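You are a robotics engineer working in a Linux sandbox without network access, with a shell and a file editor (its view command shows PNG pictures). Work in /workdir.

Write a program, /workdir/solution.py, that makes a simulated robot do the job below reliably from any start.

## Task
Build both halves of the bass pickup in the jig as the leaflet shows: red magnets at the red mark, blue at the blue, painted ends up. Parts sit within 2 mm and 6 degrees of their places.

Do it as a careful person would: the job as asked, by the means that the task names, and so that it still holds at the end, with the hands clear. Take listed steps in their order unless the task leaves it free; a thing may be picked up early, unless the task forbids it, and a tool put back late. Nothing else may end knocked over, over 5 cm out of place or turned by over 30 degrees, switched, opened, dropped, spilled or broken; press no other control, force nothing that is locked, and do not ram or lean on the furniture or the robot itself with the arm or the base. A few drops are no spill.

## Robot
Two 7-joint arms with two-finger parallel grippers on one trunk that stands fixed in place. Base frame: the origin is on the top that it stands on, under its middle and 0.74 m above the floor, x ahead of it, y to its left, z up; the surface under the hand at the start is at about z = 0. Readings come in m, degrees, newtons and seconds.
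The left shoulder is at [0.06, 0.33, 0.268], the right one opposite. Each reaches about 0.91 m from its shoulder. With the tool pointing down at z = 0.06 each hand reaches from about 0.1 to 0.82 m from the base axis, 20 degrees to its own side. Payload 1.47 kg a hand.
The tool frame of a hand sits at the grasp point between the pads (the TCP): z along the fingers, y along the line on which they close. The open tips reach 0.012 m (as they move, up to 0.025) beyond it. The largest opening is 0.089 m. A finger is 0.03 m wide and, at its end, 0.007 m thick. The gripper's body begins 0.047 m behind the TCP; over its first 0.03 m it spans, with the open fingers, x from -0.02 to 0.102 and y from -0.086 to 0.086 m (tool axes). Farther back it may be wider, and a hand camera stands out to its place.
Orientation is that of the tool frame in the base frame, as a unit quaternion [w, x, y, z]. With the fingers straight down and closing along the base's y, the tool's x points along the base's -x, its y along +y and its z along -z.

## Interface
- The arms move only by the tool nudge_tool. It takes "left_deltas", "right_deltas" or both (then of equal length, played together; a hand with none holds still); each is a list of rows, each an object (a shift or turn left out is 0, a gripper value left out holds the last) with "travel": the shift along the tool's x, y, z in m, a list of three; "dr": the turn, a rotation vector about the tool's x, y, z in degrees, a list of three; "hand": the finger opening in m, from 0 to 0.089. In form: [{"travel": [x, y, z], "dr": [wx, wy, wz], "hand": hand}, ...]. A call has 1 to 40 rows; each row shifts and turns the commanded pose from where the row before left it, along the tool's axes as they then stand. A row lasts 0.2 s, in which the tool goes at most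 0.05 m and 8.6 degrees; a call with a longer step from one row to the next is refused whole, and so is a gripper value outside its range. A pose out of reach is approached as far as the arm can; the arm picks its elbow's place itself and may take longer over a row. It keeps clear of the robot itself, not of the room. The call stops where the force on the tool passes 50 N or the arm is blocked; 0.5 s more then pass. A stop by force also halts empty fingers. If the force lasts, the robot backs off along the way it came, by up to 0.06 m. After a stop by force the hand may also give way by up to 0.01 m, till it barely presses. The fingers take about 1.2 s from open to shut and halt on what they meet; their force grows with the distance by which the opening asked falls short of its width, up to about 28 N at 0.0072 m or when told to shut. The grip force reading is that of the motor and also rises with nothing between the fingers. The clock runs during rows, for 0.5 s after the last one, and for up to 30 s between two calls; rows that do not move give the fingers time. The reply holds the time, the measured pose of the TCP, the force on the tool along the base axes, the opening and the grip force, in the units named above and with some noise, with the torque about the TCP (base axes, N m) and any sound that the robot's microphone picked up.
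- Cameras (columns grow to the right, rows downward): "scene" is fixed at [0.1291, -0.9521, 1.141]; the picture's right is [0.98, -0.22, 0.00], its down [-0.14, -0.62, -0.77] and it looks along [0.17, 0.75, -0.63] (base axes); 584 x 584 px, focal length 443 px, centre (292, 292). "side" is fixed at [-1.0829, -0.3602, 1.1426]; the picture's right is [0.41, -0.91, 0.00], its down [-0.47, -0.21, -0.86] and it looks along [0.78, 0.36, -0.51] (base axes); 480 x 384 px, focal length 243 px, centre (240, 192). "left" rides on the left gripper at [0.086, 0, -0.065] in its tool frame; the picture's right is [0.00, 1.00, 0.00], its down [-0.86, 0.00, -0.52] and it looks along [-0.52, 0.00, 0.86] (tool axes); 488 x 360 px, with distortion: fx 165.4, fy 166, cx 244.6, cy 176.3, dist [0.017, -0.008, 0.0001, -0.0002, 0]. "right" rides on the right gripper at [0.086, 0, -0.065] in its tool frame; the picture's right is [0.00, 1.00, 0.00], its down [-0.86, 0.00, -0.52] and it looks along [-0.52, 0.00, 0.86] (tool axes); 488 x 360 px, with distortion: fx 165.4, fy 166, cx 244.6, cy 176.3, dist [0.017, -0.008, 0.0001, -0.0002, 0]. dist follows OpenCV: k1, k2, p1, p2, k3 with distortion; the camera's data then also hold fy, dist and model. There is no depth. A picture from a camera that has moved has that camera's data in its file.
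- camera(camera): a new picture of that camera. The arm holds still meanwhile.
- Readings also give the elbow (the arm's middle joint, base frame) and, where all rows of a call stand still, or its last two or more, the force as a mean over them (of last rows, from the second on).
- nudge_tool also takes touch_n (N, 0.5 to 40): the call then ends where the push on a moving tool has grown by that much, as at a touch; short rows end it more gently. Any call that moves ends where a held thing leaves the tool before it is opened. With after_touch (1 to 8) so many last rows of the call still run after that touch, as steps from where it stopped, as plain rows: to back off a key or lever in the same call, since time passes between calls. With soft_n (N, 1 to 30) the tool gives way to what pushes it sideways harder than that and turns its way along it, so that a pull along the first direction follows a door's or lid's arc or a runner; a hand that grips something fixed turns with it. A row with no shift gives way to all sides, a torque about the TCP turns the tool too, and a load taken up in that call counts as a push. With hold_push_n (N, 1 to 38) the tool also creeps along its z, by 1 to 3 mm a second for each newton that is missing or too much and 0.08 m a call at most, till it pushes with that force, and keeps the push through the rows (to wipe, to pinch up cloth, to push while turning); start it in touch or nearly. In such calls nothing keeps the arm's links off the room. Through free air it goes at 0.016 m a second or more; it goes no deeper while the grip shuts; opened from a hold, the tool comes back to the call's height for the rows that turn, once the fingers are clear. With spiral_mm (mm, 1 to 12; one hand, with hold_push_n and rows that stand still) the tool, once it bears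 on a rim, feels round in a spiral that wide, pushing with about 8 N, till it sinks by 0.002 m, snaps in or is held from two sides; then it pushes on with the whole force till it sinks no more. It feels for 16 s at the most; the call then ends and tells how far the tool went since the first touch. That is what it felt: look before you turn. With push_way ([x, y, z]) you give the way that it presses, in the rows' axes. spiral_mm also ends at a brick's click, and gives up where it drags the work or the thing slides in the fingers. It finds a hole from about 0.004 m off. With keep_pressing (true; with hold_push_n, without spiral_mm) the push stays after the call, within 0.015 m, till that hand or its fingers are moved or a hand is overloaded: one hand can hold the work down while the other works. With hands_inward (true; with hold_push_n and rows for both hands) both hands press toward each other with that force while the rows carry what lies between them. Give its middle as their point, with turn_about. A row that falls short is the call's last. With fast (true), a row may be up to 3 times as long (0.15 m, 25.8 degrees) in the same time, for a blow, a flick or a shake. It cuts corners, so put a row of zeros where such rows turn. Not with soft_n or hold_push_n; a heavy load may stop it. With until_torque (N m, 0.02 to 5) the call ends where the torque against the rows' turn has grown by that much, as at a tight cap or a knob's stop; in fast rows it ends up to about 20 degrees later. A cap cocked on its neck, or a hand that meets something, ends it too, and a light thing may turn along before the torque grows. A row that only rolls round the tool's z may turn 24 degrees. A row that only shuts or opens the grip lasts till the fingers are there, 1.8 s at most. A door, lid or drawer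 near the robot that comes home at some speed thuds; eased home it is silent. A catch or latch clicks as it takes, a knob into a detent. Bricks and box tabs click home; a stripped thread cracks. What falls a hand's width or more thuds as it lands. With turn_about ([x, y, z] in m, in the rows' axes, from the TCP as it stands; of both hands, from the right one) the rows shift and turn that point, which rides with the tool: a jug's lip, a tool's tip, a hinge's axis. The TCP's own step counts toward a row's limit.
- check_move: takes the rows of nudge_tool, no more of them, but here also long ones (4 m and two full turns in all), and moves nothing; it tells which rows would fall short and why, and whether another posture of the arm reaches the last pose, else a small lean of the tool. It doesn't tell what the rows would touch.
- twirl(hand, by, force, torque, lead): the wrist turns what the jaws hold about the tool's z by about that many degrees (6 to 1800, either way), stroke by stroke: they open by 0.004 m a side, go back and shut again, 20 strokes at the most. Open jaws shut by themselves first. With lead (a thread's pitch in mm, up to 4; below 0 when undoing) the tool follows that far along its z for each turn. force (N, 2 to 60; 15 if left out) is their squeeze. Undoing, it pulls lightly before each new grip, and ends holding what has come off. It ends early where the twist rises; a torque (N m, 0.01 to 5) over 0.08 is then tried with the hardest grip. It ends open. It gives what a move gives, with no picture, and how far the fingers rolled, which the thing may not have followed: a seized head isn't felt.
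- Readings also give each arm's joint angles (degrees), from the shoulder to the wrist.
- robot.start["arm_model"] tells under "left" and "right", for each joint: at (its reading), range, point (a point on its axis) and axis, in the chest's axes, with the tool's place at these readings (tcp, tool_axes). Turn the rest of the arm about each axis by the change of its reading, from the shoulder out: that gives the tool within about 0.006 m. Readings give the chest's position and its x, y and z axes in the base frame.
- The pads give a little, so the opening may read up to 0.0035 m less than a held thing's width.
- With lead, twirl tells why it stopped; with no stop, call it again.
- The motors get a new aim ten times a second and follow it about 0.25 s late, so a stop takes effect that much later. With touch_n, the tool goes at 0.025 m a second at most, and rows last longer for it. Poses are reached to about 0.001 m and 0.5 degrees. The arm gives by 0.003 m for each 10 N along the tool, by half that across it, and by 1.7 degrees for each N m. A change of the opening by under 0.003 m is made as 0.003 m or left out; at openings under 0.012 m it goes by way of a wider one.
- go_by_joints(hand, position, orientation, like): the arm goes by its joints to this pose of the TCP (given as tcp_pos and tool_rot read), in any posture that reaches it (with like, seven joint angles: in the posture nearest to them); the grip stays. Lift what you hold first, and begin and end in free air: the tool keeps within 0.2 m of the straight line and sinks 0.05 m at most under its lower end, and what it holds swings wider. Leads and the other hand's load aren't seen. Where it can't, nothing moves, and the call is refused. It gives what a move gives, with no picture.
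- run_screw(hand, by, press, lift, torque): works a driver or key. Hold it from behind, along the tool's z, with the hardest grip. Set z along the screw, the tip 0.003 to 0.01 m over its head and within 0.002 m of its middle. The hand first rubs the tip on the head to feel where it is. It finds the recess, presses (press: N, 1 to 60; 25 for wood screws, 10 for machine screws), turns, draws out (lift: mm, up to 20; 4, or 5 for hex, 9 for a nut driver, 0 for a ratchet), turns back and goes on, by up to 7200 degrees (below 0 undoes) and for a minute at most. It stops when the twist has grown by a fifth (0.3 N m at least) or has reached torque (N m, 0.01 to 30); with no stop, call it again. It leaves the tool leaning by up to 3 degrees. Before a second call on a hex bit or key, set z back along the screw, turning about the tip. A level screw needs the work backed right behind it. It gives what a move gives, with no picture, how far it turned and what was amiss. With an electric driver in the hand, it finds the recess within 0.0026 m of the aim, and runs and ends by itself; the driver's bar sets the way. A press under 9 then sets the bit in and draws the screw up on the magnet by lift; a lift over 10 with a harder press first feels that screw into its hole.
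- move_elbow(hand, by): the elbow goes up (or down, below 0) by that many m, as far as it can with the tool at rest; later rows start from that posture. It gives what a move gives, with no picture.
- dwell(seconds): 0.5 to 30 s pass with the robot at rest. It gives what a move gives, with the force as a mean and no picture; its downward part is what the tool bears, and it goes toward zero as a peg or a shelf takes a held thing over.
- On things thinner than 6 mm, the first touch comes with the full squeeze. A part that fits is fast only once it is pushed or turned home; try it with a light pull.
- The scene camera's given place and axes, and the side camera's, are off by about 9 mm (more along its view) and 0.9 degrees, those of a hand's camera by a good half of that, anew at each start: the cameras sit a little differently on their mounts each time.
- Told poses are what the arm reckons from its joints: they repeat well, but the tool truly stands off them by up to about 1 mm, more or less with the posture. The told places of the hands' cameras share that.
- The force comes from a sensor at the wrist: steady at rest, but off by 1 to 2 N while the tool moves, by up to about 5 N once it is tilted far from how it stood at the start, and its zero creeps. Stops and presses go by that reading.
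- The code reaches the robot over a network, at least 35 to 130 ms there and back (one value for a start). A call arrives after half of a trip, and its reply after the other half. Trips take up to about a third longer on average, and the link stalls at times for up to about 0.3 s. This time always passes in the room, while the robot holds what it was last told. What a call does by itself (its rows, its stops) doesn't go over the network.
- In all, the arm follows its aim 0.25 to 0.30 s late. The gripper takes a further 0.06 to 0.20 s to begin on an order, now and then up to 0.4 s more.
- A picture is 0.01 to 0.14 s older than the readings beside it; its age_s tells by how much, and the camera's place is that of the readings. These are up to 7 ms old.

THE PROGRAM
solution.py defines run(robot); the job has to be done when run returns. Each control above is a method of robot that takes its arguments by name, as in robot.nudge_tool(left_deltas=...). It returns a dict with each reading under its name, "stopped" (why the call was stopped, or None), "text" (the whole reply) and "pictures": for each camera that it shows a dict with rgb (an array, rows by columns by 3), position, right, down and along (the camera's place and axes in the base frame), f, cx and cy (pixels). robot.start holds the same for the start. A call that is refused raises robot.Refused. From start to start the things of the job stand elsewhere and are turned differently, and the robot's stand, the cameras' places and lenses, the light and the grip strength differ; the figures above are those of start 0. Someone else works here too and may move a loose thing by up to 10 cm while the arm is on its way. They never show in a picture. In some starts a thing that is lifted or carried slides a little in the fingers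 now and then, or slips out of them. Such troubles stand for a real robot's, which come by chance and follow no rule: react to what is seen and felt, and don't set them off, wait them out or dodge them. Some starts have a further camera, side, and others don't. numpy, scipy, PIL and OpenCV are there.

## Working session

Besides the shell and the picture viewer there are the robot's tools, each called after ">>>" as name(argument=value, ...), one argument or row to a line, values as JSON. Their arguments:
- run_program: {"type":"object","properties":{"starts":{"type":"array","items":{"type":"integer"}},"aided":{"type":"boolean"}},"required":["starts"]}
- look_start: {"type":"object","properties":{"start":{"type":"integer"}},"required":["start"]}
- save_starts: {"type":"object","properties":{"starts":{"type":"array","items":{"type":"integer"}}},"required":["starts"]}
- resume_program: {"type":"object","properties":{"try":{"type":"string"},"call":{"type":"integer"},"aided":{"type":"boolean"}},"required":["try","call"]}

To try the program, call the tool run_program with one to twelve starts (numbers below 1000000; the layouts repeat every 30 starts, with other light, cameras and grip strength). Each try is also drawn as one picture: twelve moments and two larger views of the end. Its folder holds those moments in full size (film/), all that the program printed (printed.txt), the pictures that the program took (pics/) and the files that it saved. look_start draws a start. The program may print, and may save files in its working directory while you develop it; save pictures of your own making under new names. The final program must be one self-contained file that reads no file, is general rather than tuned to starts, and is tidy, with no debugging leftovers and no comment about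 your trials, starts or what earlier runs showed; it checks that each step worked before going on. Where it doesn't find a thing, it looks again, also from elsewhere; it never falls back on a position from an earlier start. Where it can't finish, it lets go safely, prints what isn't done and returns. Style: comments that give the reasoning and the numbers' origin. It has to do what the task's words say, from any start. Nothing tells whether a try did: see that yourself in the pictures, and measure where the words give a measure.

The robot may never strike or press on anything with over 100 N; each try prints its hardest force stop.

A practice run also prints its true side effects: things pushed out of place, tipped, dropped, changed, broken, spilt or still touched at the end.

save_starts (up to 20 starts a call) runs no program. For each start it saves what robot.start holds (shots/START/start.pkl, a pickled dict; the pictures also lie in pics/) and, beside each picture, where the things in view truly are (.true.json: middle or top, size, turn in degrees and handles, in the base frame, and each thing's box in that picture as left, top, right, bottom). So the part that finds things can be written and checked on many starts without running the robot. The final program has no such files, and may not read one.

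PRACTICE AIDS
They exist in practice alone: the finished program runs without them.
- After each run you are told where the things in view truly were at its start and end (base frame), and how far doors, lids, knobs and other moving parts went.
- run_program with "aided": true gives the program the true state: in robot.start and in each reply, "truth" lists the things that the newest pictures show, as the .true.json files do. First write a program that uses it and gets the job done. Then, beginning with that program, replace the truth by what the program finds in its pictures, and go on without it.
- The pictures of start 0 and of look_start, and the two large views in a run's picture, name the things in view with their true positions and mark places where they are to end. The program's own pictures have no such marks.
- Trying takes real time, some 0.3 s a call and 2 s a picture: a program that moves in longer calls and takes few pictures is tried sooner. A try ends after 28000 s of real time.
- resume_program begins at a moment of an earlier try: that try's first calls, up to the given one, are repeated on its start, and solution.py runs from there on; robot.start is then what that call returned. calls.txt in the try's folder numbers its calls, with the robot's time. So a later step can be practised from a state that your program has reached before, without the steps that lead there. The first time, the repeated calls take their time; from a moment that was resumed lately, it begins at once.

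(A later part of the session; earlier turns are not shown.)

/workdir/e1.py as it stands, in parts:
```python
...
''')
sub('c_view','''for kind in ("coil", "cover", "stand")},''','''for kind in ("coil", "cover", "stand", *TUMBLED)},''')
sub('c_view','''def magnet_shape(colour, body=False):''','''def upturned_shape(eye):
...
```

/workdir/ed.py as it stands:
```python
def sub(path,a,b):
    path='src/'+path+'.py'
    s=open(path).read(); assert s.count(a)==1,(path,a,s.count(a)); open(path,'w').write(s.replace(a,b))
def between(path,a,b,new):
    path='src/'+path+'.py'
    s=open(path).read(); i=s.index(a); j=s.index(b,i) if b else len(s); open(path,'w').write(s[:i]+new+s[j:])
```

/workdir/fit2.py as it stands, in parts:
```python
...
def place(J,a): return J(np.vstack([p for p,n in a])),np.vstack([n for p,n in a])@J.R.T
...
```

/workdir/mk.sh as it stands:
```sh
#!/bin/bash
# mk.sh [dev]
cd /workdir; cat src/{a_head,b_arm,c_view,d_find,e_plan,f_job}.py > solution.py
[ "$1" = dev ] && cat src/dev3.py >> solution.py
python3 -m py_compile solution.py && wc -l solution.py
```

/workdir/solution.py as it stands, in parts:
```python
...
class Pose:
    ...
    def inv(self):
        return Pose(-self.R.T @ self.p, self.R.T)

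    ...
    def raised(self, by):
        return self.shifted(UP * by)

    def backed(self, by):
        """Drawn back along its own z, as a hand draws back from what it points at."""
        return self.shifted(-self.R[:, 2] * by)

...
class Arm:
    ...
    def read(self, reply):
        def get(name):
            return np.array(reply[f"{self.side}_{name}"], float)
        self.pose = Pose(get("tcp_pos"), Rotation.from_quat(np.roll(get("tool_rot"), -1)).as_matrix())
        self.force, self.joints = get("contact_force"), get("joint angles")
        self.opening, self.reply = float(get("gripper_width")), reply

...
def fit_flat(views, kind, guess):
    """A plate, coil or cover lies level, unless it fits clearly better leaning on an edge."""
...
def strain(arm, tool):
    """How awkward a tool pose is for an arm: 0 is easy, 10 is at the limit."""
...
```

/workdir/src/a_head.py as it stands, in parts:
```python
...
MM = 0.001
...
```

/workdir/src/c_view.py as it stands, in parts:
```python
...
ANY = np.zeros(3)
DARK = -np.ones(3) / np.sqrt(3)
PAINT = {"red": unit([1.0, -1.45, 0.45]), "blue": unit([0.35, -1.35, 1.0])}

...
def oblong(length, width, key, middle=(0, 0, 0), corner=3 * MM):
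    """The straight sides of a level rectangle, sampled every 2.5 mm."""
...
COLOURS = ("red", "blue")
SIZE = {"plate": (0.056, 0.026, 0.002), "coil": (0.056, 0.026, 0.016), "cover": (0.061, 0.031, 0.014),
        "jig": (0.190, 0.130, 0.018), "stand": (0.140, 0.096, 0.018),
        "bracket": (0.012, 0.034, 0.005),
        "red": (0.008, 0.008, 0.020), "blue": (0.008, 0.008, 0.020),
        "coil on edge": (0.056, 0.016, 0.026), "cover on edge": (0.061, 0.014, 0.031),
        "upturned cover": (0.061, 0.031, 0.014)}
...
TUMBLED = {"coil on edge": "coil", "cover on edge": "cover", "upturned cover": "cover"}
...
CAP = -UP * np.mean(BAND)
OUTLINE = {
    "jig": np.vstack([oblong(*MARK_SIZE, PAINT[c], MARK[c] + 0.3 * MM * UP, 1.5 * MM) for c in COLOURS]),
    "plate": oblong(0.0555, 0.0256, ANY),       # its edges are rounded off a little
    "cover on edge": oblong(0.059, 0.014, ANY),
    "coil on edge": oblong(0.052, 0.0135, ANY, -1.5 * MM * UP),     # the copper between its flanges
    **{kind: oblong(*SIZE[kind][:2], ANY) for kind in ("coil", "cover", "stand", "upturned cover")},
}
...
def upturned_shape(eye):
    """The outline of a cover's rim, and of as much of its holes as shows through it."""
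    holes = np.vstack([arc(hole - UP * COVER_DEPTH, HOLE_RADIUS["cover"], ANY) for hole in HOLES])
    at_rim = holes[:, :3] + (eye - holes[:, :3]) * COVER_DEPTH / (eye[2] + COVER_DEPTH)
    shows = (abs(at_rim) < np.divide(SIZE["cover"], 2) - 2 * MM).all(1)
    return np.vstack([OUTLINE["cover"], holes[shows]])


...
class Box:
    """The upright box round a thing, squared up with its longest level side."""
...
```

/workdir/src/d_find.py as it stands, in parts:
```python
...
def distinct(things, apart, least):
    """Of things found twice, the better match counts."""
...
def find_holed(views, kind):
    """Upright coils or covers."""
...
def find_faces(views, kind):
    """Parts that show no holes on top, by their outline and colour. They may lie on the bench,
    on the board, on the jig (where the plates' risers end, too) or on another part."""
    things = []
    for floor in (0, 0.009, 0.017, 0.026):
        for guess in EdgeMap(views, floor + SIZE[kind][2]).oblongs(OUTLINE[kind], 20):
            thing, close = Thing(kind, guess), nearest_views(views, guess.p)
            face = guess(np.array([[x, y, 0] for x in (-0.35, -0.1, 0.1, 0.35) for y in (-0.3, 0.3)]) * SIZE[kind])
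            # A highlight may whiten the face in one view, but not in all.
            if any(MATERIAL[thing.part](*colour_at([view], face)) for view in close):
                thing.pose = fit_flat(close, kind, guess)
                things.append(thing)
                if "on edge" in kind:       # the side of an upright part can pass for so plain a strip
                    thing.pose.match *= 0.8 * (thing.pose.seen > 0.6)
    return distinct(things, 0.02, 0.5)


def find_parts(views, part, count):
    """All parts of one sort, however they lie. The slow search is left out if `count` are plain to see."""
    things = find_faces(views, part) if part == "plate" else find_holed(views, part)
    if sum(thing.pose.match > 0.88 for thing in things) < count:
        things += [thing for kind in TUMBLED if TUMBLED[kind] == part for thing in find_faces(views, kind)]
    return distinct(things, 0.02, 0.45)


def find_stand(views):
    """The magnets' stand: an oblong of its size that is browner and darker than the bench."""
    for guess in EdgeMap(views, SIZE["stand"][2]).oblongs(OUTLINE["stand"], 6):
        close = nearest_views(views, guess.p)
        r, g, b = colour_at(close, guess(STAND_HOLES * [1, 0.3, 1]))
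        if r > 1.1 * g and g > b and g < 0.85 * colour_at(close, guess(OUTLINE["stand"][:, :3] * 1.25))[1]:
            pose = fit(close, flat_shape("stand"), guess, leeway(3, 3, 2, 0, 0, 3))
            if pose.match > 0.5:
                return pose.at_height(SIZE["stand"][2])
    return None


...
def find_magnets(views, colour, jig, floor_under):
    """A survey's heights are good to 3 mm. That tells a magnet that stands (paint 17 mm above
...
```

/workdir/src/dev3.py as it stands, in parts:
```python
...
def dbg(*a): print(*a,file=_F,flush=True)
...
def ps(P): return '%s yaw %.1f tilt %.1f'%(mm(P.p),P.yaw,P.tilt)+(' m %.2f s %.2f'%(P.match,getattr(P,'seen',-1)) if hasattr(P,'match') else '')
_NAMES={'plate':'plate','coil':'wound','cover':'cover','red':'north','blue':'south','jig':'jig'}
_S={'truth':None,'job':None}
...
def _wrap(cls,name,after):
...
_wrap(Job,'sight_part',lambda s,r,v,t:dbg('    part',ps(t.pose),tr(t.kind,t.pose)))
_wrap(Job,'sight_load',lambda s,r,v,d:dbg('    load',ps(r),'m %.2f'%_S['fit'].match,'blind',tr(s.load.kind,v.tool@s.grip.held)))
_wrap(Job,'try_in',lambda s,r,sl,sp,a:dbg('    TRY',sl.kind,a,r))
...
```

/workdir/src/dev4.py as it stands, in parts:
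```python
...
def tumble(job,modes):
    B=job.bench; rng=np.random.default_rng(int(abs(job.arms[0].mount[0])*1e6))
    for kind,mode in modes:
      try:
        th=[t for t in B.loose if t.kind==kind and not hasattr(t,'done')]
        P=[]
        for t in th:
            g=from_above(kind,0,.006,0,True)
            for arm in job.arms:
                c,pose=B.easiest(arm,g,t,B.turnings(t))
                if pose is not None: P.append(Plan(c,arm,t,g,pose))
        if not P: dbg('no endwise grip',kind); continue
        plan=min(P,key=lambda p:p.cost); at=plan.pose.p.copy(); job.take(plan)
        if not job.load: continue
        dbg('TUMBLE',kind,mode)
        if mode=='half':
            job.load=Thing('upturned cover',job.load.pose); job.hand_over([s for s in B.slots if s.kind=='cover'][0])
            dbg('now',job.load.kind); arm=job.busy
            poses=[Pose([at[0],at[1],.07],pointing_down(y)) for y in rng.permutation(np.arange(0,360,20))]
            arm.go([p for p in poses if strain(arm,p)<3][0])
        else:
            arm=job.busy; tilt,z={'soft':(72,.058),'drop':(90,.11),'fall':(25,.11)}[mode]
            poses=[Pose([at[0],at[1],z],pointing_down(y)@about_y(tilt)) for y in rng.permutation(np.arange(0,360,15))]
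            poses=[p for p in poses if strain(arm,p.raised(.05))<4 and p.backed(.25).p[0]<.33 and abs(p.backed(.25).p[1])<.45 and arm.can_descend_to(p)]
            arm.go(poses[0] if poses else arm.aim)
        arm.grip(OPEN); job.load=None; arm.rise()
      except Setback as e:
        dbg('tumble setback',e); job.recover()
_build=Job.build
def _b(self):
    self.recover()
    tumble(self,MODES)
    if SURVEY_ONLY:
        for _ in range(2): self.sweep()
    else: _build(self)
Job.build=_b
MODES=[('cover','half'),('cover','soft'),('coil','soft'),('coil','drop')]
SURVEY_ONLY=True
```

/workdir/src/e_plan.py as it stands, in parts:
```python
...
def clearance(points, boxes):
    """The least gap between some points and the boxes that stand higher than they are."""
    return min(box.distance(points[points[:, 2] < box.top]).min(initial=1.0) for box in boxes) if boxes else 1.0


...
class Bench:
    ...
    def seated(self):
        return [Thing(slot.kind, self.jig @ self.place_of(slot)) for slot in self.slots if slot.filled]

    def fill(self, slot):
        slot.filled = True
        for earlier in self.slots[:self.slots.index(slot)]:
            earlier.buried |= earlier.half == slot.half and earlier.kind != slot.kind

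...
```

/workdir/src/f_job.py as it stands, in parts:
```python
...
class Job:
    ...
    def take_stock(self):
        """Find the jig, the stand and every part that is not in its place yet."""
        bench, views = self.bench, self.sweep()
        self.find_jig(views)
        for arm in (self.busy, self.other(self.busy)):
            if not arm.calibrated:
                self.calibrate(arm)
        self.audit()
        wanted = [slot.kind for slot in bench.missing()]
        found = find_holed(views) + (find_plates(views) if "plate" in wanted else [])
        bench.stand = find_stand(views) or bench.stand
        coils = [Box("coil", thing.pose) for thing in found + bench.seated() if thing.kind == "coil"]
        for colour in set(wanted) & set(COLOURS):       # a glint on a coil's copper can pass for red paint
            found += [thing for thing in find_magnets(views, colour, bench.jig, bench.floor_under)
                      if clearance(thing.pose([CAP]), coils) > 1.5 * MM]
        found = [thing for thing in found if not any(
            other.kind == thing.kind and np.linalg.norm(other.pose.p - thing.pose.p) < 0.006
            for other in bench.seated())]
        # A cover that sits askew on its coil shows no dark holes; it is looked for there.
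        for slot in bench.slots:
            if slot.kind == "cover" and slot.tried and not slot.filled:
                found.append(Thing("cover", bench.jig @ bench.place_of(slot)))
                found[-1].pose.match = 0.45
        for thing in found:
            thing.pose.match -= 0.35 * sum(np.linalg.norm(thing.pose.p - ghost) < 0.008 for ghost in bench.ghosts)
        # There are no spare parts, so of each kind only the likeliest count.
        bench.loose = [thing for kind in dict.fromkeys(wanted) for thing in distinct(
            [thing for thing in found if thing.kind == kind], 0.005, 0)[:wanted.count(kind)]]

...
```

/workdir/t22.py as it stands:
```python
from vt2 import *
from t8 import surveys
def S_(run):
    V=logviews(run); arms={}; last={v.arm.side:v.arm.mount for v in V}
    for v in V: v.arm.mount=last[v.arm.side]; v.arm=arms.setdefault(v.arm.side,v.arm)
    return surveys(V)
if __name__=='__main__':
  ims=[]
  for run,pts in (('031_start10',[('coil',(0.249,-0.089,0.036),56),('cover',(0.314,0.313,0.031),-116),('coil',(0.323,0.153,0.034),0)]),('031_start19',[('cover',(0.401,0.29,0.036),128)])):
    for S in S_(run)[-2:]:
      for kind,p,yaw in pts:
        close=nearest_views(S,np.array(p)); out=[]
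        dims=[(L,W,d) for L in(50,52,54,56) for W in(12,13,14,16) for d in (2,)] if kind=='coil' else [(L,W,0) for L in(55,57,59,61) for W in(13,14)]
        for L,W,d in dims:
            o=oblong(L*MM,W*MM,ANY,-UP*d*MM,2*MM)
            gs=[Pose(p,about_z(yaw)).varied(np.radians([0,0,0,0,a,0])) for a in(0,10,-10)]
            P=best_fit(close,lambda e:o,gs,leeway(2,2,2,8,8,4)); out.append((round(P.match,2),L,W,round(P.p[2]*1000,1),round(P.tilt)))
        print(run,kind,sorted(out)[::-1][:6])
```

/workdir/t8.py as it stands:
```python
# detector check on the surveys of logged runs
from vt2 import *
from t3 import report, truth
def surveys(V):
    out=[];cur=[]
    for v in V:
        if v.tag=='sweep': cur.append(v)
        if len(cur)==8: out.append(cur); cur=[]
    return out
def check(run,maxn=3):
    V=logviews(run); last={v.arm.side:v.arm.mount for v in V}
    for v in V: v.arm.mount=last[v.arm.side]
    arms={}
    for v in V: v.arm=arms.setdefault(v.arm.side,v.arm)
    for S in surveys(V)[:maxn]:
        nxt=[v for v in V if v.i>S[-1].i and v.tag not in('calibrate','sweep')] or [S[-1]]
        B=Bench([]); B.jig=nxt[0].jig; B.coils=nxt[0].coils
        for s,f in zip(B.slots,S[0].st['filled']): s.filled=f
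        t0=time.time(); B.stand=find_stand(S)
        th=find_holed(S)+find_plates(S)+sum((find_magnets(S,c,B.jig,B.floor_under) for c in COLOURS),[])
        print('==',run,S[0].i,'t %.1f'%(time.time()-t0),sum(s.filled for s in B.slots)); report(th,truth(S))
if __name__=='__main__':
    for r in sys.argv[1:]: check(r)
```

```bash
cd /workdir && cat > e5.py <<'E'
from ed import *
between('d_find','def find_parts(views, part, count):','def find_stand(views):','''def find_parts(views, part, count, is_loose):
    """Plates, coils or covers, however they lie. Tumbled ones are slow to find, and are
    looked for only if fewer than `count` upright ones are plain to see."""
    things = find_faces(views, part) if part == "plate" else find_holed(views, part)
    things = distinct(filter(is_loose, things), 0.02, 0.45)
    if sum(thing.pose.match > 0.88 for thing in things) < count:
        things += [thing for kind in TUMBLED if TUMBLED[kind] == part for thing in find_faces(views, kind)]
    return distinct(filter(is_loose, things), 0.02, 0.45)


''')
sub('e_plan','''    def fill(self, slot):''','''    def is_loose(self, thing):
        """Whether a find is more than another sight of a part that is in its place."""
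        apart = 0.025 if thing.kind in TUMBLED else 0.006
        return all(np.linalg.norm(other.pose.p - thing.pose.p) > apart
                   for other in self.seated() if other.kind == thing.part)

    def fill(self, slot):''')
between('f_job','''        found = find_holed(views) + (find_plates''','''        # A cover that sits askew''','''        found = [thing for part in ("plate", "coil", "cover") if part in wanted
                 for thing in find_parts(views, part, wanted.count(part), bench.is_loose)]
        bench.stand = find_stand(views) or bench.stand
        coils = [Box(thing.kind, thing.pose) for thing in found + bench.seated() if thing.part == "coil"]
        for colour in set(wanted) & set(COLOURS):       # a glint on a coil's copper can pass for red paint
            found += [thing for thing in find_magnets(views, colour, bench.jig, bench.floor_under)
                      if bench.is_loose(thing) and clearance(thing.pose([CAP]), coils) > 1.5 * MM]
''')
sub('f_job','''        bench.loose = [thing for kind in dict.fromkeys(wanted) for thing in distinct(
            [thing for thing in found if thing.kind == kind], 0.005, 0)[:wanted.count(kind)]]''',
'''        bench.loose = [thing for part in dict.fromkeys(wanted) for thing in distinct(
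            [thing for thing in found if thing.part == part], 0.005, 0)[:wanted.count(part)]]''')
E
python3 e5.py; sed -i 's/th=find_holed(S)+find_plates(S)+/W=[s.kind for s in B.missing()]; th=[t for p in ("plate","coil","cover") if p in W for t in find_parts(S,p,W.count(p),B.is_loose)]+/' t8.py; cat t3.py | sed -n 1,40p; cat > t23.py <<'E'
from t22 import *
for run in('031_start10','031_start19','031_start12','030_start16'):
  SS=S_(run); 
  for S in SS[-2:]:
    print('==',run,S[0].i,{tuple(np.round(t['centre'],3).tolist()):(t['name'][-5:],t['tilt']) for v in S for t in v.truth or [] if ('wound' in t['name'] or 'pickup cover' in t['name'])})
    t0=time.time()
    for part in('plate','coil','cover'):
        for t in find_parts(S,part,2,lambda t:True): print('   ',t.kind,ps(t.pose))
    print('   t %.1f'%(time.time()-t0))
E
python3 t23.py
```

```text
from t2 import *
NAMES={'plate':'plate','coil':'wound','cover':'cover','red':'north','blue':'south'}
def report(things,T):
    used=set(); out=[]
    for th in things:
        c=th.pose([0,0,-SIZE[th.kind][2]/2]); C=[t for t in T if NAMES[th.kind] in t['name']]
        t=min(C,key=lambda t:np.linalg.norm(t['centre']-c)); d=(c-t['centre'])*1000
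        ok=np.linalg.norm(d)<8
        if ok: used.add(id(t))
        bad=not ok or abs(th.pose.tilt-t['tilt'])>3 or np.linalg.norm(d)>3 or th.pose.match<.6
        if bad: print('  ',th.kind,'m %.2f'%th.pose.match,('d %s tilt %.0f/%d'%(d.round(1),th.pose.tilt,t['tilt']) if ok else 'FALSE %s'%c.round(3)))
        out.append('%s%.0f'%(th.kind[:3],th.pose.match*100))
    print('  ',' '.join(out))
    for t in T:
        if any(n in t['name'] for n in NAMES.values()) and id(t) not in used: print('   MISSED',t['name'],t['centre'],t['tilt'])
if __name__=='__main__':
  for s in (0,5,10,11,15,19,20,23,28):
    V,J,T=prep(s); print('==',s)
    S=[v for v in V if v.tag=='s0']
    t0=time.time(); st=find_stand(S)
    def floor(p):
        if np.linalg.norm((st(STAND_HOLES)-p)[:,:2],axis=1).min()<.004: return STAND_HOLE_FLOOR
        return max([0]+[b.top for b in (Box('stand',st),Box('jig',J)) if b.distance(p)[0]<.002])
    th=find_holed(S); t1=time.time(); th+=find_plates(S); t2=time.time(); th+=find_magnets(S,'red',J,floor)+find_magnets(S,'blue',J,floor); t3=time.time()
    report(th,T); print('   t %.1f %.1f %.1f'%(t1-t0,t2-t1,t3-t2))
== 031_start10 23 {(0.249, -0.089, 0.023): (' coil', 100), (0.314, 0.313, 0.016): ('cover', 90), (0.323, 0.153, 0.021): (' coil', 90), (0.385, 0.131, 0.015): ('cover', 180)}
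    plate [258.9, 230.3, 17.6] yaw 92.7 tilt 0.0 m 1.00 s 1.00
    plate [258.9, 140.1, 16.9] yaw 88.0 tilt 0.0 m 1.00 s 1.00
    coil on edge [245.3, -89.4, 36.6] yaw 54.3 tilt 23.4 m 0.65 s 0.93
    coil [331.1, 156.2, 11.7] yaw -1.5 tilt 0.0 m 0.46 s 1.00
    upturned cover [384.7, 130.9, 20.9] yaw 164.4 tilt 0.0 m 0.96 s 1.00
    cover on edge [314.8, 313.1, 29.0] yaw 64.1 tilt 0.0 m 0.75 s 1.00
    upturned cover [225.8, 575.4, 31.3] yaw 89.8 tilt 0.0 m 0.66 s 0.70
    upturned cover [322.1, 148.1, 26.9] yaw 178.6 tilt 5.5 m 0.62 s 1.00
    upturned cover [267.3, 622.9, 40.0] yaw 115.7 tilt 24.4 m 0.61 s 0.71
    cover on edge [274.0, -107.5, 51.8] yaw 117.2 tilt 0.0 m 0.59 s 0.94
    cover on edge [241.7, 616.2, 55.1] yaw 90.4 tilt 0.0 m 0.57 s 0.66
    upturned cover [249.3, 231.5, 42.3] yaw 90.5 tilt 0.0 m 0.55 s 1.00
   t 33.0
== 031_start10 31 {(0.249, -0.089, 0.023): (' coil', 100), (0.314, 0.313, 0.016): ('cover', 90), (0.323, 0.153, 0.021): (' coil', 90), (0.385, 0.131, 0.015): ('cover', 180)}
    plate [258.7, 140.7, 17.2] yaw 88.1 tilt 0.0 m 1.00 s 1.00
    plate [258.8, 230.5, 17.7] yaw 92.8 tilt 0.0 m 1.00 s 0.81
    coil on edge [322.3, 153.3, 33.5] yaw 179.5 tilt 0.0 m 0.75 s 1.00
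    coil [477.5, 68.8, 47.2] yaw 68.8 tilt 0.0 m 0.57 s 0.83
    upturned cover [384.3, 131.3, 21.8] yaw 164.5 tilt 0.0 m 0.99 s 1.00
    cover on edge [314.0, 313.0, 31.3] yaw 64.0 tilt 0.0 m 0.78 s 1.00
    cover on edge [491.4, -51.6, 52.6] yaw 70.0 tilt 0.0 m 0.59 s 0.74
    cover on edge [488.1, -27.4, 55.3] yaw 67.8 tilt 0.0 m 0.58 s 0.70
    cover on edge [469.8, 71.2, 37.2] yaw 73.0 tilt 0.0 m 0.57 s 0.81
    upturned cover [325.9, 157.1, 38.0] yaw 179.4 tilt 0.0 m 0.56 s 1.00
   t 24.4
== 031_start19 37 {(0.316, 0.286, 0.014): (' coil', 12), (0.401, 0.29, 0.021): ('cover', 83), (0.33, 0.108, 0.016): (' coil', 0), (0.387, 0.14, 0.015): ('cover', 180)}
    plate [258.5, 139.4, 17.6] yaw 87.7 tilt 0.0 m 0.99 s 1.00
    plate [259.0, 229.5, 17.7] yaw 92.6 tilt 0.0 m 0.94 s 1.00
    coil [329.3, 107.0, 24.0] yaw 60.9 tilt 0.0 m 0.99 s 1.00
    coil [315.2, 286.7, 21.2] yaw 81.7 tilt 12.0 m 0.99 s 1.00
    upturned cover [386.4, 138.4, 22.4] yaw 41.1 tilt 0.0 m 1.00 s 0.97
    upturned cover [226.6, 554.8, 14.8] yaw 90.0 tilt 0.0 m 0.66 s 0.67
    upturned cover [228.2, 519.0, 19.9] yaw 89.9 tilt 0.0 m 0.66 s 0.69
    upturned cover [430.8, 547.9, 37.5] yaw 145.7 tilt 0.0 m 0.65 s 0.64
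    upturned cover [413.3, 426.3, 39.8] yaw 89.9 tilt 0.0 m 0.65 s 0.81
    upturned cover [225.8, 447.3, 13.2] yaw 90.3 tilt 0.0 m 0.64 s 0.81
    upturned cover [317.7, 286.8, 14.6] yaw 81.9 tilt 0.0 m 0.64 s 1.00
    upturned cover [228.5, 576.1, 20.8] yaw 90.2 tilt 0.0 m 0.64 s 0.57
    upturned cover [230.8, 476.9, 27.9] yaw 89.3 tilt 0.0 m 0.63 s 0.69
    upturned cover [399.3, 112.2, 10.8] yaw 178.6 tilt 0.0 m 0.63 s 1.00
    cover on edge [398.5, 291.7, 39.4] yaw 132.2 tilt 0.0 m 0.63 s 0.83
    upturned cover [448.7, 570.6, 23.4] yaw 55.1 tilt 0.0 m 0.59 s 0.62
    upturned cover [435.9, 593.5, 26.3] yaw 148.0 tilt 0.0 m 0.59 s 0.72
    upturned cover [239.0, 536.0, 42.8] yaw 90.9 tilt 0.0 m 0.59 s 0.63
    upturned cover [429.7, 519.2, 39.0] yaw 145.8 tilt 0.0 m 0.59 s 0.61
    cover on edge [385.1, 588.9, 32.8] yaw 172.8 tilt 0.0 m 0.58 s 0.67
    upturned cover [421.2, 186.2, 24.1] yaw 51.6 tilt 0.0 m 0.58 s 0.82
    upturned cover [376.6, 115.0, 22.5] yaw 175.6 tilt 0.0 m 0.57 s 1.00
    upturned cover [439.3, 437.4, 33.2] yaw 19.8 tilt 0.0 m 0.57 s 0.68
    upturned cover [331.4, 104.6, 22.7] yaw 60.8 tilt 0.0 m 0.57 s 1.00
    cover on edge [225.4, -76.4, 39.3] yaw 92.7 tilt 0.0 m 0.56 s 0.67
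    upturned cover [406.0, 584.3, 39.4] yaw 45.9 tilt 0.0 m 0.54 s 0.73
    upturned cover [301.8, 35.7, 19.0] yaw 2.6 tilt 0.0 m 0.54 s 1.00
    cover on edge [395.4, 524.0, 56.1] yaw 63.0 tilt 0.0 m 0.52 s 0.67
    cover on edge [414.6, 565.0, 40.8] yaw 122.1 tilt 0.0 m 0.51 s 0.67
   t 42.1
== 031_start19 45 {(0.316, 0.286, 0.014): (' coil', 12), (0.401, 0.29, 0.021): ('cover', 83), (0.33, 0.108, 0.016): (' coil', 0), (0.387, 0.14, 0.015): ('cover', 180)}
    plate [258.4, 139.3, 18.0] yaw 87.9 tilt 0.0 m 1.00 s 1.00
    plate [258.9, 229.1, 18.0] yaw 92.6 tilt 0.0 m 1.00 s 1.00
    coil [315.4, 286.5, 21.4] yaw 82.3 tilt 12.1 m 0.99 s 0.88
    coil [329.2, 106.9, 24.3] yaw 61.0 tilt 0.0 m 0.98 s 1.00
    upturned cover [386.4, 138.4, 22.9] yaw 41.1 tilt 0.0 m 0.99 s 1.00
    upturned cover [393.1, 286.3, 37.1] yaw 127.6 tilt 9.8 m 0.75 s 0.85
    upturned cover [241.2, 586.7, 39.0] yaw 171.8 tilt 10.9 m 0.74 s 0.75
    upturned cover [315.9, 284.8, 12.1] yaw 86.1 tilt 34.7 m 0.72 s 0.94
    upturned cover [226.2, 517.5, 43.7] yaw 90.0 tilt 0.0 m 0.71 s 0.70
    upturned cover [226.2, 542.3, 43.1] yaw 89.8 tilt 0.0 m 0.69 s 0.70
    upturned cover [226.1, 489.9, 44.6] yaw 89.8 tilt 0.0 m 0.68 s 0.69
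    upturned cover [390.9, 610.6, 12.4] yaw 143.1 tilt 0.0 m 0.68 s 0.45
    upturned cover [383.9, 113.9, 9.4] yaw 179.0 tilt 0.0 m 0.66 s 1.00
    upturned cover [368.7, 590.9, 39.3] yaw 150.2 tilt 0.0 m 0.65 s 0.50
    upturned cover [256.6, 628.0, 20.6] yaw 91.7 tilt 0.0 m 0.65 s 0.70
    upturned cover [304.1, 36.2, 12.4] yaw 2.6 tilt 0.0 m 0.63 s 0.91
    cover on edge [224.2, -83.6, 34.6] yaw 92.6 tilt 0.0 m 0.62 s 0.84
    upturned cover [326.4, 105.0, 26.4] yaw 59.1 tilt 11.9 m 0.61 s 1.00
    upturned cover [406.3, 127.5, 10.5] yaw 71.4 tilt 0.0 m 0.56 s 1.00
    upturned cover [242.4, 562.1, 21.7] yaw 145.0 tilt 0.0 m 0.54 s 0.77
    upturned cover [243.6, -124.4, 11.0] yaw -177.1 tilt 0.0 m 0.52 s 1.00
    cover on edge [413.6, 187.0, 36.0] yaw 63.6 tilt 0.0 m 0.52 s 0.73
    upturned cover [362.5, 116.6, 11.5] yaw 171.6 tilt 0.0 m 0.51 s 1.00
   t 40.1
== 031_start12 23 {}
    plate [209.3, 90.2, 17.2] yaw 88.1 tilt 0.0 m 1.00 s 1.00
    plate [209.2, 180.2, 17.8] yaw 93.1 tilt 0.0 m 1.00 s 1.00
    coil [274.9, -82.4, 33.5] yaw 103.5 tilt 0.0 m 0.99 s 0.88
    coil [270.9, 119.1, 23.5] yaw 11.3 tilt 0.0 m 0.98 s 1.00
    upturned cover [338.0, 95.8, 21.8] yaw 32.3 tilt 0.0 m 1.00 s 0.97
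    upturned cover [332.1, 274.7, 14.1] yaw -0.6 tilt 0.0 m 0.97 s 0.99
    upturned cover [176.8, 531.6, 21.0] yaw 89.9 tilt 0.0 m 0.68 s 0.69
    upturned cover [380.3, 533.1, 14.8] yaw 99.7 tilt 19.9 m 0.68 s 0.66
    upturned cover [177.2, 505.9, 22.0] yaw 89.9 tilt 0.0 m 0.66 s 0.83
    upturned cover [179.0, 474.8, 29.4] yaw 90.1 tilt 0.0 m 0.65 s 0.93
    upturned cover [272.9, 122.1, 23.5] yaw 11.4 tilt 0.0 m 0.65 s 1.00
    upturned cover [178.8, 388.3, 28.1] yaw 90.4 tilt 0.0 m 0.64 s 1.00
    upturned cover [179.6, 449.9, 31.3] yaw 90.3 tilt 0.0 m 0.64 s 0.99
    upturned cover [183.4, 411.8, 43.3] yaw 90.2 tilt 0.0 m 0.62 s 1.00
    upturned cover [197.8, 548.2, 32.6] yaw 166.7 tilt 0.0 m 0.59 s 0.78
    upturned cover [327.8, 72.5, 21.4] yaw 176.7 tilt 0.0 m 0.59 s 0.94
    upturned cover [329.1, 559.9, 26.4] yaw 151.5 tilt 0.0 m 0.59 s 0.72
    upturned cover [161.0, -17.2, 18.3] yaw 55.2 tilt 0.0 m 0.58 s 0.72
    upturned cover [354.9, 65.5, 7.8] yaw -179.0 tilt 0.0 m 0.58 s 0.82
    cover on edge [202.1, 488.2, 59.1] yaw 177.2 tilt 0.0 m 0.58 s 0.67
    upturned cover [350.9, 503.6, 31.5] yaw 54.3 tilt 0.0 m 0.57 s 0.65
    cover on edge [279.7, -85.7, 37.5] yaw 102.9 tilt 0.0 m 0.57 s 0.86
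    cover on edge [227.7, 553.7, 31.0] yaw 22.0 tilt 15.5 m 0.57 s 0.67
    cover on edge [399.5, 96.1, 42.4] yaw 73.9 tilt 0.0 m 0.56 s 0.81
    upturned cover [207.2, -153.1, 21.7] yaw 148.3 tilt 0.0 m 0.55 s 0.97
    upturned cover [313.9, 255.1, 40.1] yaw 176.5 tilt 0.0 m 0.54 s 1.00
    upturned cover [348.0, 550.5, 26.2] yaw 153.8 tilt 0.0 m 0.54 s 0.68
    upturned cover [317.4, 291.4, 39.2] yaw 2.1 tilt 0.0 m 0.53 s 0.94
    cover on edge [201.0, 461.8, 56.1] yaw 2.7 tilt 0.0 m 0.52 s 0.78
    upturned cover [362.4, 128.6, 25.1] yaw 58.6 tilt 0.0 m 0.52 s 0.99
    cover on edge [392.1, 369.6, 30.7] yaw 14.3 tilt 0.0 m 0.51 s 0.93
    cover on edge [382.6, 442.8, 38.7] yaw 5.1 tilt 0.0 m 0.51 s 1.00
   t 50.1
== 031_start12 31 {}
    plate [209.2, 90.2, 17.7] yaw 88.0 tilt 0.0 m 0.97 s 1.00
    plate [209.1, 180.1, 18.0] yaw 93.3 tilt 0.0 m 0.96 s 1.00
    coil [274.5, -83.3, 32.2] yaw 103.9 tilt 0.0 m 0.97 s 0.67
    coil [270.8, 119.1, 23.7] yaw 11.2 tilt 0.0 m 0.96 s 1.00
    upturned cover [332.1, 274.6, 14.4] yaw -0.8 tilt 0.0 m 1.00 s 1.00
    upturned cover [338.0, 95.6, 22.1] yaw 32.0 tilt 0.0 m 1.00 s 1.00
    upturned cover [197.5, 464.2, 47.0] yaw 90.4 tilt 0.0 m 0.67 s 0.64
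    upturned cover [180.5, 525.6, 24.5] yaw 90.2 tilt 0.0 m 0.66 s 0.53
    upturned cover [389.5, 522.8, 20.0] yaw 89.9 tilt 0.0 m 0.66 s 0.67
    upturned cover [192.9, 401.7, 39.4] yaw 89.9 tilt 0.0 m 0.65 s 0.63
    upturned cover [277.2, -85.5, 31.1] yaw 103.8 tilt 0.0 m 0.64 s 0.69
    upturned cover [437.7, -5.6, 42.1] yaw 77.8 tilt 0.0 m 0.64 s 0.75
    upturned cover [195.4, 434.5, 43.1] yaw 90.5 tilt 0.0 m 0.64 s 0.63
    cover on edge [331.6, 250.1, 40.0] yaw 179.6 tilt 0.0 m 0.63 s 1.00
    upturned cover [195.4, 494.7, 43.3] yaw 89.7 tilt 0.0 m 0.62 s 0.61
    upturned cover [419.1, 94.1, 26.4] yaw 78.7 tilt 0.0 m 0.61 s 0.95
    upturned cover [330.2, 71.0, 28.4] yaw 0.6 tilt 0.0 m 0.60 s 1.00
    upturned cover [384.0, 69.0, 21.1] yaw 122.2 tilt 0.0 m 0.60 s 1.00
    upturned cover [352.5, 71.5, 29.9] yaw 2.7 tilt 0.0 m 0.60 s 1.00
    upturned cover [377.3, 552.3, 14.8] yaw 30.2 tilt 0.0 m 0.58 s 0.61
    upturned cover [208.5, 522.0, 31.0] yaw 46.4 tilt 0.0 m 0.58 s 0.66
    cover on edge [370.4, 490.4, 49.8] yaw 118.6 tilt 0.0 m 0.55 s 0.67
    upturned cover [451.7, 11.7, 25.5] yaw 173.4 tilt 0.0 m 0.55 s 0.82
    upturned cover [409.3, 554.0, 9.0] yaw 16.2 tilt 0.0 m 0.55 s 0.72
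    upturned cover [268.7, 119.1, 19.6] yaw 12.2 tilt 0.0 m 0.55 s 1.00
    upturned cover [452.2, -95.8, 40.9] yaw 82.4 tilt 0.0 m 0.54 s 0.70
    cover on edge [400.3, 497.6, 30.9] yaw -179.4 tilt 0.0 m 0.54 s 0.67
    cover on edge [389.4, 364.0, 48.8] yaw 13.2 tilt 0.0 m 0.53 s 0.94
    upturned cover [428.1, 132.6, 38.4] yaw 7.7 tilt 0.0 m 0.53 s 0.88
    cover on edge [400.1, 407.5, 30.5] yaw 1.2 tilt 0.0 m 0.52 s 1.00
    cover on edge [385.5, 454.7, 54.3] yaw 24.4 tilt 0.0 m 0.51 s 0.67
   t 48.6
== 030_start16 156 {(0.238, -0.03, 0.028): (' coil', 0), (0.283, 0.051, 0.031): ('cover', 0), (0.282, 0.05, 0.028): (' coil', 0), (0.295, -0.039, 0.025): ('cover', 180)}
    upturned cover [296.7, -39.1, 31.3] yaw 89.6 tilt 0.0 m 0.84 s 0.95
    cover [283.9, 50.3, 37.6] yaw 90.2 tilt 0.0 m 0.71 s 1.00
    upturned cover [406.7, 461.7, 10.9] yaw 179.8 tilt 0.0 m 0.67 s 0.98
    cover on edge [307.4, 45.1, 34.0] yaw 90.3 tilt 0.0 m 0.64 s 1.00
    upturned cover [193.5, 518.8, 42.2] yaw 90.7 tilt 0.0 m 0.64 s 0.42
    upturned cover [194.1, 539.2, 43.5] yaw 90.5 tilt 0.0 m 0.63 s 0.37
    upturned cover [174.0, 537.0, 10.9] yaw 90.3 tilt 0.0 m 0.63 s 0.52
    upturned cover [176.8, 474.5, 14.5] yaw 90.5 tilt 0.0 m 0.62 s 0.63
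    upturned cover [438.9, 122.8, 33.7] yaw 72.3 tilt 15.7 m 0.61 s 0.70
    cover on edge [442.2, 4.3, 60.5] yaw 75.2 tilt 0.0 m 0.60 s 0.76
    cover on edge [442.7, 25.0, 60.4] yaw 73.0 tilt 0.0 m 0.59 s 0.77
    upturned cover [195.4, 461.5, 44.6] yaw 90.4 tilt 0.0 m 0.58 s 0.63
    upturned cover [198.5, 486.7, 46.8] yaw 91.1 tilt 0.0 m 0.57 s 0.59
    upturned cover [292.4, 4.2, 23.0] yaw 177.0 tilt 26.6 m 0.56 s 1.00
    upturned cover [214.1, -30.6, 18.1] yaw 90.3 tilt 0.0 m 0.56 s 0.95
    upturned cover [294.3, 91.4, 10.7] yaw 0.4 tilt 0.0 m 0.54 s 1.00
    upturned cover [472.9, 125.7, 37.2] yaw 74.1 tilt 0.0 m 0.53 s 0.63
    upturned cover [177.1, 496.3, 11.6] yaw 90.4 tilt 0.0 m 0.52 s 0.66
    upturned cover [280.8, 72.8, 17.5] yaw 91.4 tilt 0.0 m 0.51 s 1.00
    cover on edge [307.7, 71.2, 58.4] yaw 88.8 tilt 0.0 m 0.51 s 1.00
    cover on edge [386.9, 484.3, 55.0] yaw 7.3 tilt 0.0 m 0.51 s 0.67
   t 51.2
== 030_start16 167 {(0.238, -0.03, 0.028): (' coil', 0), (0.283, 0.051, 0.031): ('cover', 0), (0.282, 0.05, 0.028): (' coil', 0), (0.295, -0.039, 0.025): ('cover', 180)}
    upturned cover [296.2, -38.9, 31.1] yaw 89.8 tilt 0.0 m 0.95 s 0.75
    cover [283.9, 50.5, 37.4] yaw 90.3 tilt 0.0 m 0.79 s 1.00
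    upturned cover [191.6, 580.4, 41.8] yaw 90.8 tilt 0.0 m 0.69 s 0.37
    upturned cover [176.7, 534.8, 16.4] yaw 90.7 tilt 0.0 m 0.65 s 0.69
    upturned cover [173.8, 568.5, 11.7] yaw 90.6 tilt 0.0 m 0.65 s 0.62
    upturned cover [192.0, 558.8, 42.3] yaw 90.4 tilt 0.0 m 0.62 s 0.49
    cover on edge [307.5, 48.7, 27.3] yaw 90.9 tilt 0.0 m 0.61 s 1.00
    upturned cover [189.2, 465.4, 40.4] yaw 90.4 tilt 0.0 m 0.60 s 0.69
    upturned cover [182.2, 491.7, 27.0] yaw 90.3 tilt 0.0 m 0.59 s 0.69
    upturned cover [236.1, -23.6, 30.7] yaw 91.0 tilt 0.0 m 0.59 s 0.78
    cover on edge [202.1, 523.9, 39.4] yaw 179.0 tilt 0.0 m 0.58 s 0.67
    cover on edge [452.6, 25.2, 57.0] yaw 70.9 tilt 0.0 m 0.58 s 0.73
    cover on edge [424.2, 124.0, 39.6] yaw 75.7 tilt 0.0 m 0.58 s 0.78
    cover on edge [306.7, 71.0, 28.6] yaw 93.1 tilt 0.0 m 0.54 s 1.00
    cover on edge [391.4, 562.5, 30.2] yaw 11.0 tilt 0.0 m 0.54 s 0.67
    upturned cover [295.0, 88.8, 14.4] yaw 0.9 tilt 0.0 m 0.51 s 1.00
    upturned cover [294.1, 3.8, 12.1] yaw 178.1 tilt 0.0 m 0.51 s 1.00
   t 46.2
```

```bash
cd /workdir && cat > e6.py <<'E'
from ed import *
sub('c_view','''DARK = -np.ones(3) / np.sqrt(3)
''','''BRIGHT = np.ones(3) / np.sqrt(3)
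DARK = -BRIGHT
''')
sub('c_view','''    "cover on edge": oblong(0.059, 0.014, ANY),''','''    "upturned cover": oblong(0.061, 0.031, BRIGHT),
    "cover on edge": oblong(0.059, 0.014, BRIGHT),''')
sub('c_view','''("coil", "cover", "stand", "upturned cover")},''','''("coil", "cover", "stand")},''')
sub('c_view','''np.vstack([OUTLINE["cover"], holes[shows]])''','''np.vstack([OUTLINE["upturned cover"], holes[shows]])''')
sub('d_find','for y in (-0.3, 0.3)]) * SIZE[kind])','for y in (-0.2, 0, 0.2)]) * SIZE[kind])')
E
python3 e6.py; sed -i 's/lambda t:True): print/lambda t:True)[:4]: print/; s/for part in(.plate.,.coil.,.cover.)/for part in("coil","cover")/' t23.py; python3 t23.py
```

```text
== 031_start10 23 {(0.249, -0.089, 0.023): (' coil', 100), (0.314, 0.313, 0.016): ('cover', 90), (0.323, 0.153, 0.021): (' coil', 90), (0.385, 0.131, 0.015): ('cover', 180)}
    coil on edge [322.8, 152.7, 33.0] yaw -0.6 tilt 0.0 m 0.73 s 1.00
    coil on edge [245.3, -89.4, 36.6] yaw 54.3 tilt 23.4 m 0.65 s 0.93
    upturned cover [384.8, 130.9, 20.9] yaw 164.5 tilt 0.0 m 1.00 s 1.00
    cover on edge [314.6, 313.3, 29.4] yaw 63.9 tilt 0.0 m 0.72 s 1.00
    upturned cover [222.7, 578.8, 27.3] yaw 91.0 tilt 0.0 m 0.56 s 0.70
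   t 30.6
== 031_start10 31 {(0.249, -0.089, 0.023): (' coil', 100), (0.314, 0.313, 0.016): ('cover', 90), (0.323, 0.153, 0.021): (' coil', 90), (0.385, 0.131, 0.015): ('cover', 180)}
    coil on edge [322.3, 153.3, 33.5] yaw 179.5 tilt 0.0 m 0.75 s 1.00
    coil on edge [244.9, -89.7, 36.6] yaw 59.1 tilt 14.3 m 0.74 s 0.67
    coil [477.5, 68.8, 47.2] yaw 68.8 tilt 0.0 m 0.57 s 0.83
    upturned cover [384.4, 131.2, 21.6] yaw 164.5 tilt 0.0 m 1.00 s 1.00
    cover on edge [314.1, 313.1, 31.1] yaw 63.9 tilt 0.0 m 0.78 s 1.00
    cover on edge [494.6, -31.1, 53.4] yaw 68.5 tilt 0.0 m 0.54 s 0.68
    cover on edge [487.9, -55.7, 50.9] yaw 69.8 tilt 0.0 m 0.52 s 0.76
   t 22.0
== 031_start19 37 {(0.316, 0.286, 0.014): (' coil', 12), (0.401, 0.29, 0.021): ('cover', 83), (0.33, 0.108, 0.016): (' coil', 0), (0.387, 0.14, 0.015): ('cover', 180)}
    coil [329.3, 107.0, 24.0] yaw 60.9 tilt 0.0 m 0.99 s 1.00
    coil [315.2, 286.7, 21.2] yaw 81.7 tilt 12.0 m 0.99 s 1.00
    upturned cover [386.4, 138.4, 22.4] yaw 41.1 tilt 0.0 m 1.00 s 0.97
    cover on edge [400.1, 292.0, 36.4] yaw 127.8 tilt 7.6 m 0.65 s 1.00
    upturned cover [227.5, 483.2, 24.6] yaw 89.9 tilt 0.0 m 0.63 s 0.69
    upturned cover [228.4, 587.4, 11.9] yaw 86.1 tilt 0.0 m 0.62 s 0.58
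   t 42.1
== 031_start19 45 {(0.316, 0.286, 0.014): (' coil', 12), (0.401, 0.29, 0.021): ('cover', 83), (0.33, 0.108, 0.016): (' coil', 0), (0.387, 0.14, 0.015): ('cover', 180)}
    coil [315.4, 286.5, 21.4] yaw 82.3 tilt 12.1 m 0.99 s 0.88
    coil [329.2, 106.9, 24.3] yaw 61.0 tilt 0.0 m 0.98 s 1.00
    upturned cover [386.4, 138.4, 22.8] yaw 41.1 tilt 0.0 m 0.99 s 1.00
    cover on edge [400.4, 291.6, 36.5] yaw 127.7 tilt 10.2 m 0.69 s 0.82
    cover on edge [239.6, 589.2, 35.9] yaw 179.2 tilt 0.0 m 0.64 s 0.67
    upturned cover [222.1, 520.5, 11.8] yaw 89.8 tilt 0.0 m 0.63 s 0.75
   t 42.5
== 031_start12 23 {}
    coil [274.9, -82.4, 33.5] yaw 103.5 tilt 0.0 m 0.99 s 0.88
    coil [270.9, 119.1, 23.5] yaw 11.3 tilt 0.0 m 0.98 s 1.00
    upturned cover [332.1, 274.7, 14.1] yaw -0.7 tilt 0.0 m 1.00 s 0.99
    upturned cover [338.0, 95.8, 21.8] yaw 32.3 tilt 0.0 m 1.00 s 0.97
    upturned cover [180.1, 502.5, 40.4] yaw 89.6 tilt 0.0 m 0.65 s 0.70
    upturned cover [374.3, 527.1, 22.1] yaw 99.0 tilt 15.7 m 0.64 s 0.66
   t 48.0
== 031_start12 31 {}
    coil [274.5, -83.3, 32.2] yaw 103.9 tilt 0.0 m 0.97 s 0.67
    coil [270.8, 119.1, 23.7] yaw 11.2 tilt 0.0 m 0.96 s 1.00
    upturned cover [332.1, 274.6, 14.4] yaw -0.8 tilt 0.0 m 1.00 s 1.00
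    upturned cover [338.0, 95.6, 22.1] yaw 32.0 tilt 0.0 m 1.00 s 1.00
    upturned cover [179.5, 439.2, 13.2] yaw 91.0 tilt 0.0 m 0.61 s 0.63
    upturned cover [178.9, 470.5, 13.5] yaw 91.2 tilt 0.0 m 0.58 s 0.65
   t 41.2
== 030_start16 156 {(0.238, -0.03, 0.028): (' coil', 0), (0.283, 0.051, 0.031): ('cover', 0), (0.282, 0.05, 0.028): (' coil', 0), (0.295, -0.039, 0.025): ('cover', 180)}
    upturned cover [296.6, -39.1, 31.3] yaw 89.9 tilt 0.0 m 0.81 s 0.95
    cover [283.9, 50.3, 37.6] yaw 90.2 tilt 0.0 m 0.71 s 1.00
    upturned cover [192.3, 549.4, 12.9] yaw -2.3 tilt 0.0 m 0.63 s 0.52
    upturned cover [182.7, 529.2, 20.9] yaw 90.3 tilt 0.0 m 0.59 s 0.50
   t 50.8
== 030_start16 167 {(0.238, -0.03, 0.028): (' coil', 0), (0.283, 0.051, 0.031): ('cover', 0), (0.282, 0.05, 0.028): (' coil', 0), (0.295, -0.039, 0.025): ('cover', 180)}
    upturned cover [296.3, -38.9, 31.1] yaw 89.9 tilt 0.0 m 0.96 s 0.75
    cover [283.9, 50.5, 37.4] yaw 90.3 tilt 0.0 m 0.79 s 1.00
    upturned cover [175.7, 562.8, 19.8] yaw 89.8 tilt 0.0 m 0.62 s 0.61
    upturned cover [175.2, 532.4, 18.8] yaw 90.8 tilt 0.0 m 0.61 s 0.68
   t 47.0
```

```bash
cd /workdir && cat > e7.py <<'E'
from ed import *
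sub('d_find','''                thing.pose = fit_flat(close, kind, guess)
                things.append(thing)
                if "on edge" in kind:       # the side of an upright part can pass for so plain a strip
                    thing.pose.match *= 0.8 * (thing.pose.seen > 0.6)
    return distinct(things, 0.02, 0.5)
''','''                thing.pose = fit_flat(close, kind, guess)
                if kind == "plate" or (thing.pose.match > 0.72 and thing.pose.seen > 0.6):
                    things.append(thing)
                if "on edge" in kind:       # the side of an upright part can pass for so plain a strip
                    thing.pose.match *= 0.8
    return things
''')
E
python3 e7.py; python3 - <<'E'
s=open('/workdir/src/dev4.py').read()
s=s.replace("    else: _build(self)","    else:\n        self.bench.slots=[s for s in self.bench.slots if s.kind not in COLOURS]; _build(self)")
s=s.replace("SURVEY_ONLY=True","SURVEY_ONLY=False").replace("('coil','drop')","('coil','soft')")
s=s.replace("poses=[p for p in poses if strain(arm,p.raised(.05))<4 and","poses=[p for p in poses if strain(arm,p.raised(.05))<2 and np.hypot(*(p.backed(.2).p[:2]-job.other(arm).column))>.27 and")
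open('/workdir/src/dev4.py','w').write(s)
s=open('/workdir/src/dev3.py').read()
s=s.replace("_NAMES={","_NAMES={'coil on edge':'wound','cover on edge':'pickup cover','upturned cover':'pickup cover',")
s=s.replace("_wrap(Job,'sight_load'","_wrap(Job,'sight_offer',lambda s,r,v,t:dbg('    offer',r.kind,ps(r.pose),'moved',ps(t.pose.inv()@r.pose)))\n_wrap(Job,'sight_load'")
open('/workdir/src/dev3.py','w').write(s)
E
./mk.sh dev && cat src/dev4.py >> solution.py
```

```text
1812 solution.py
```

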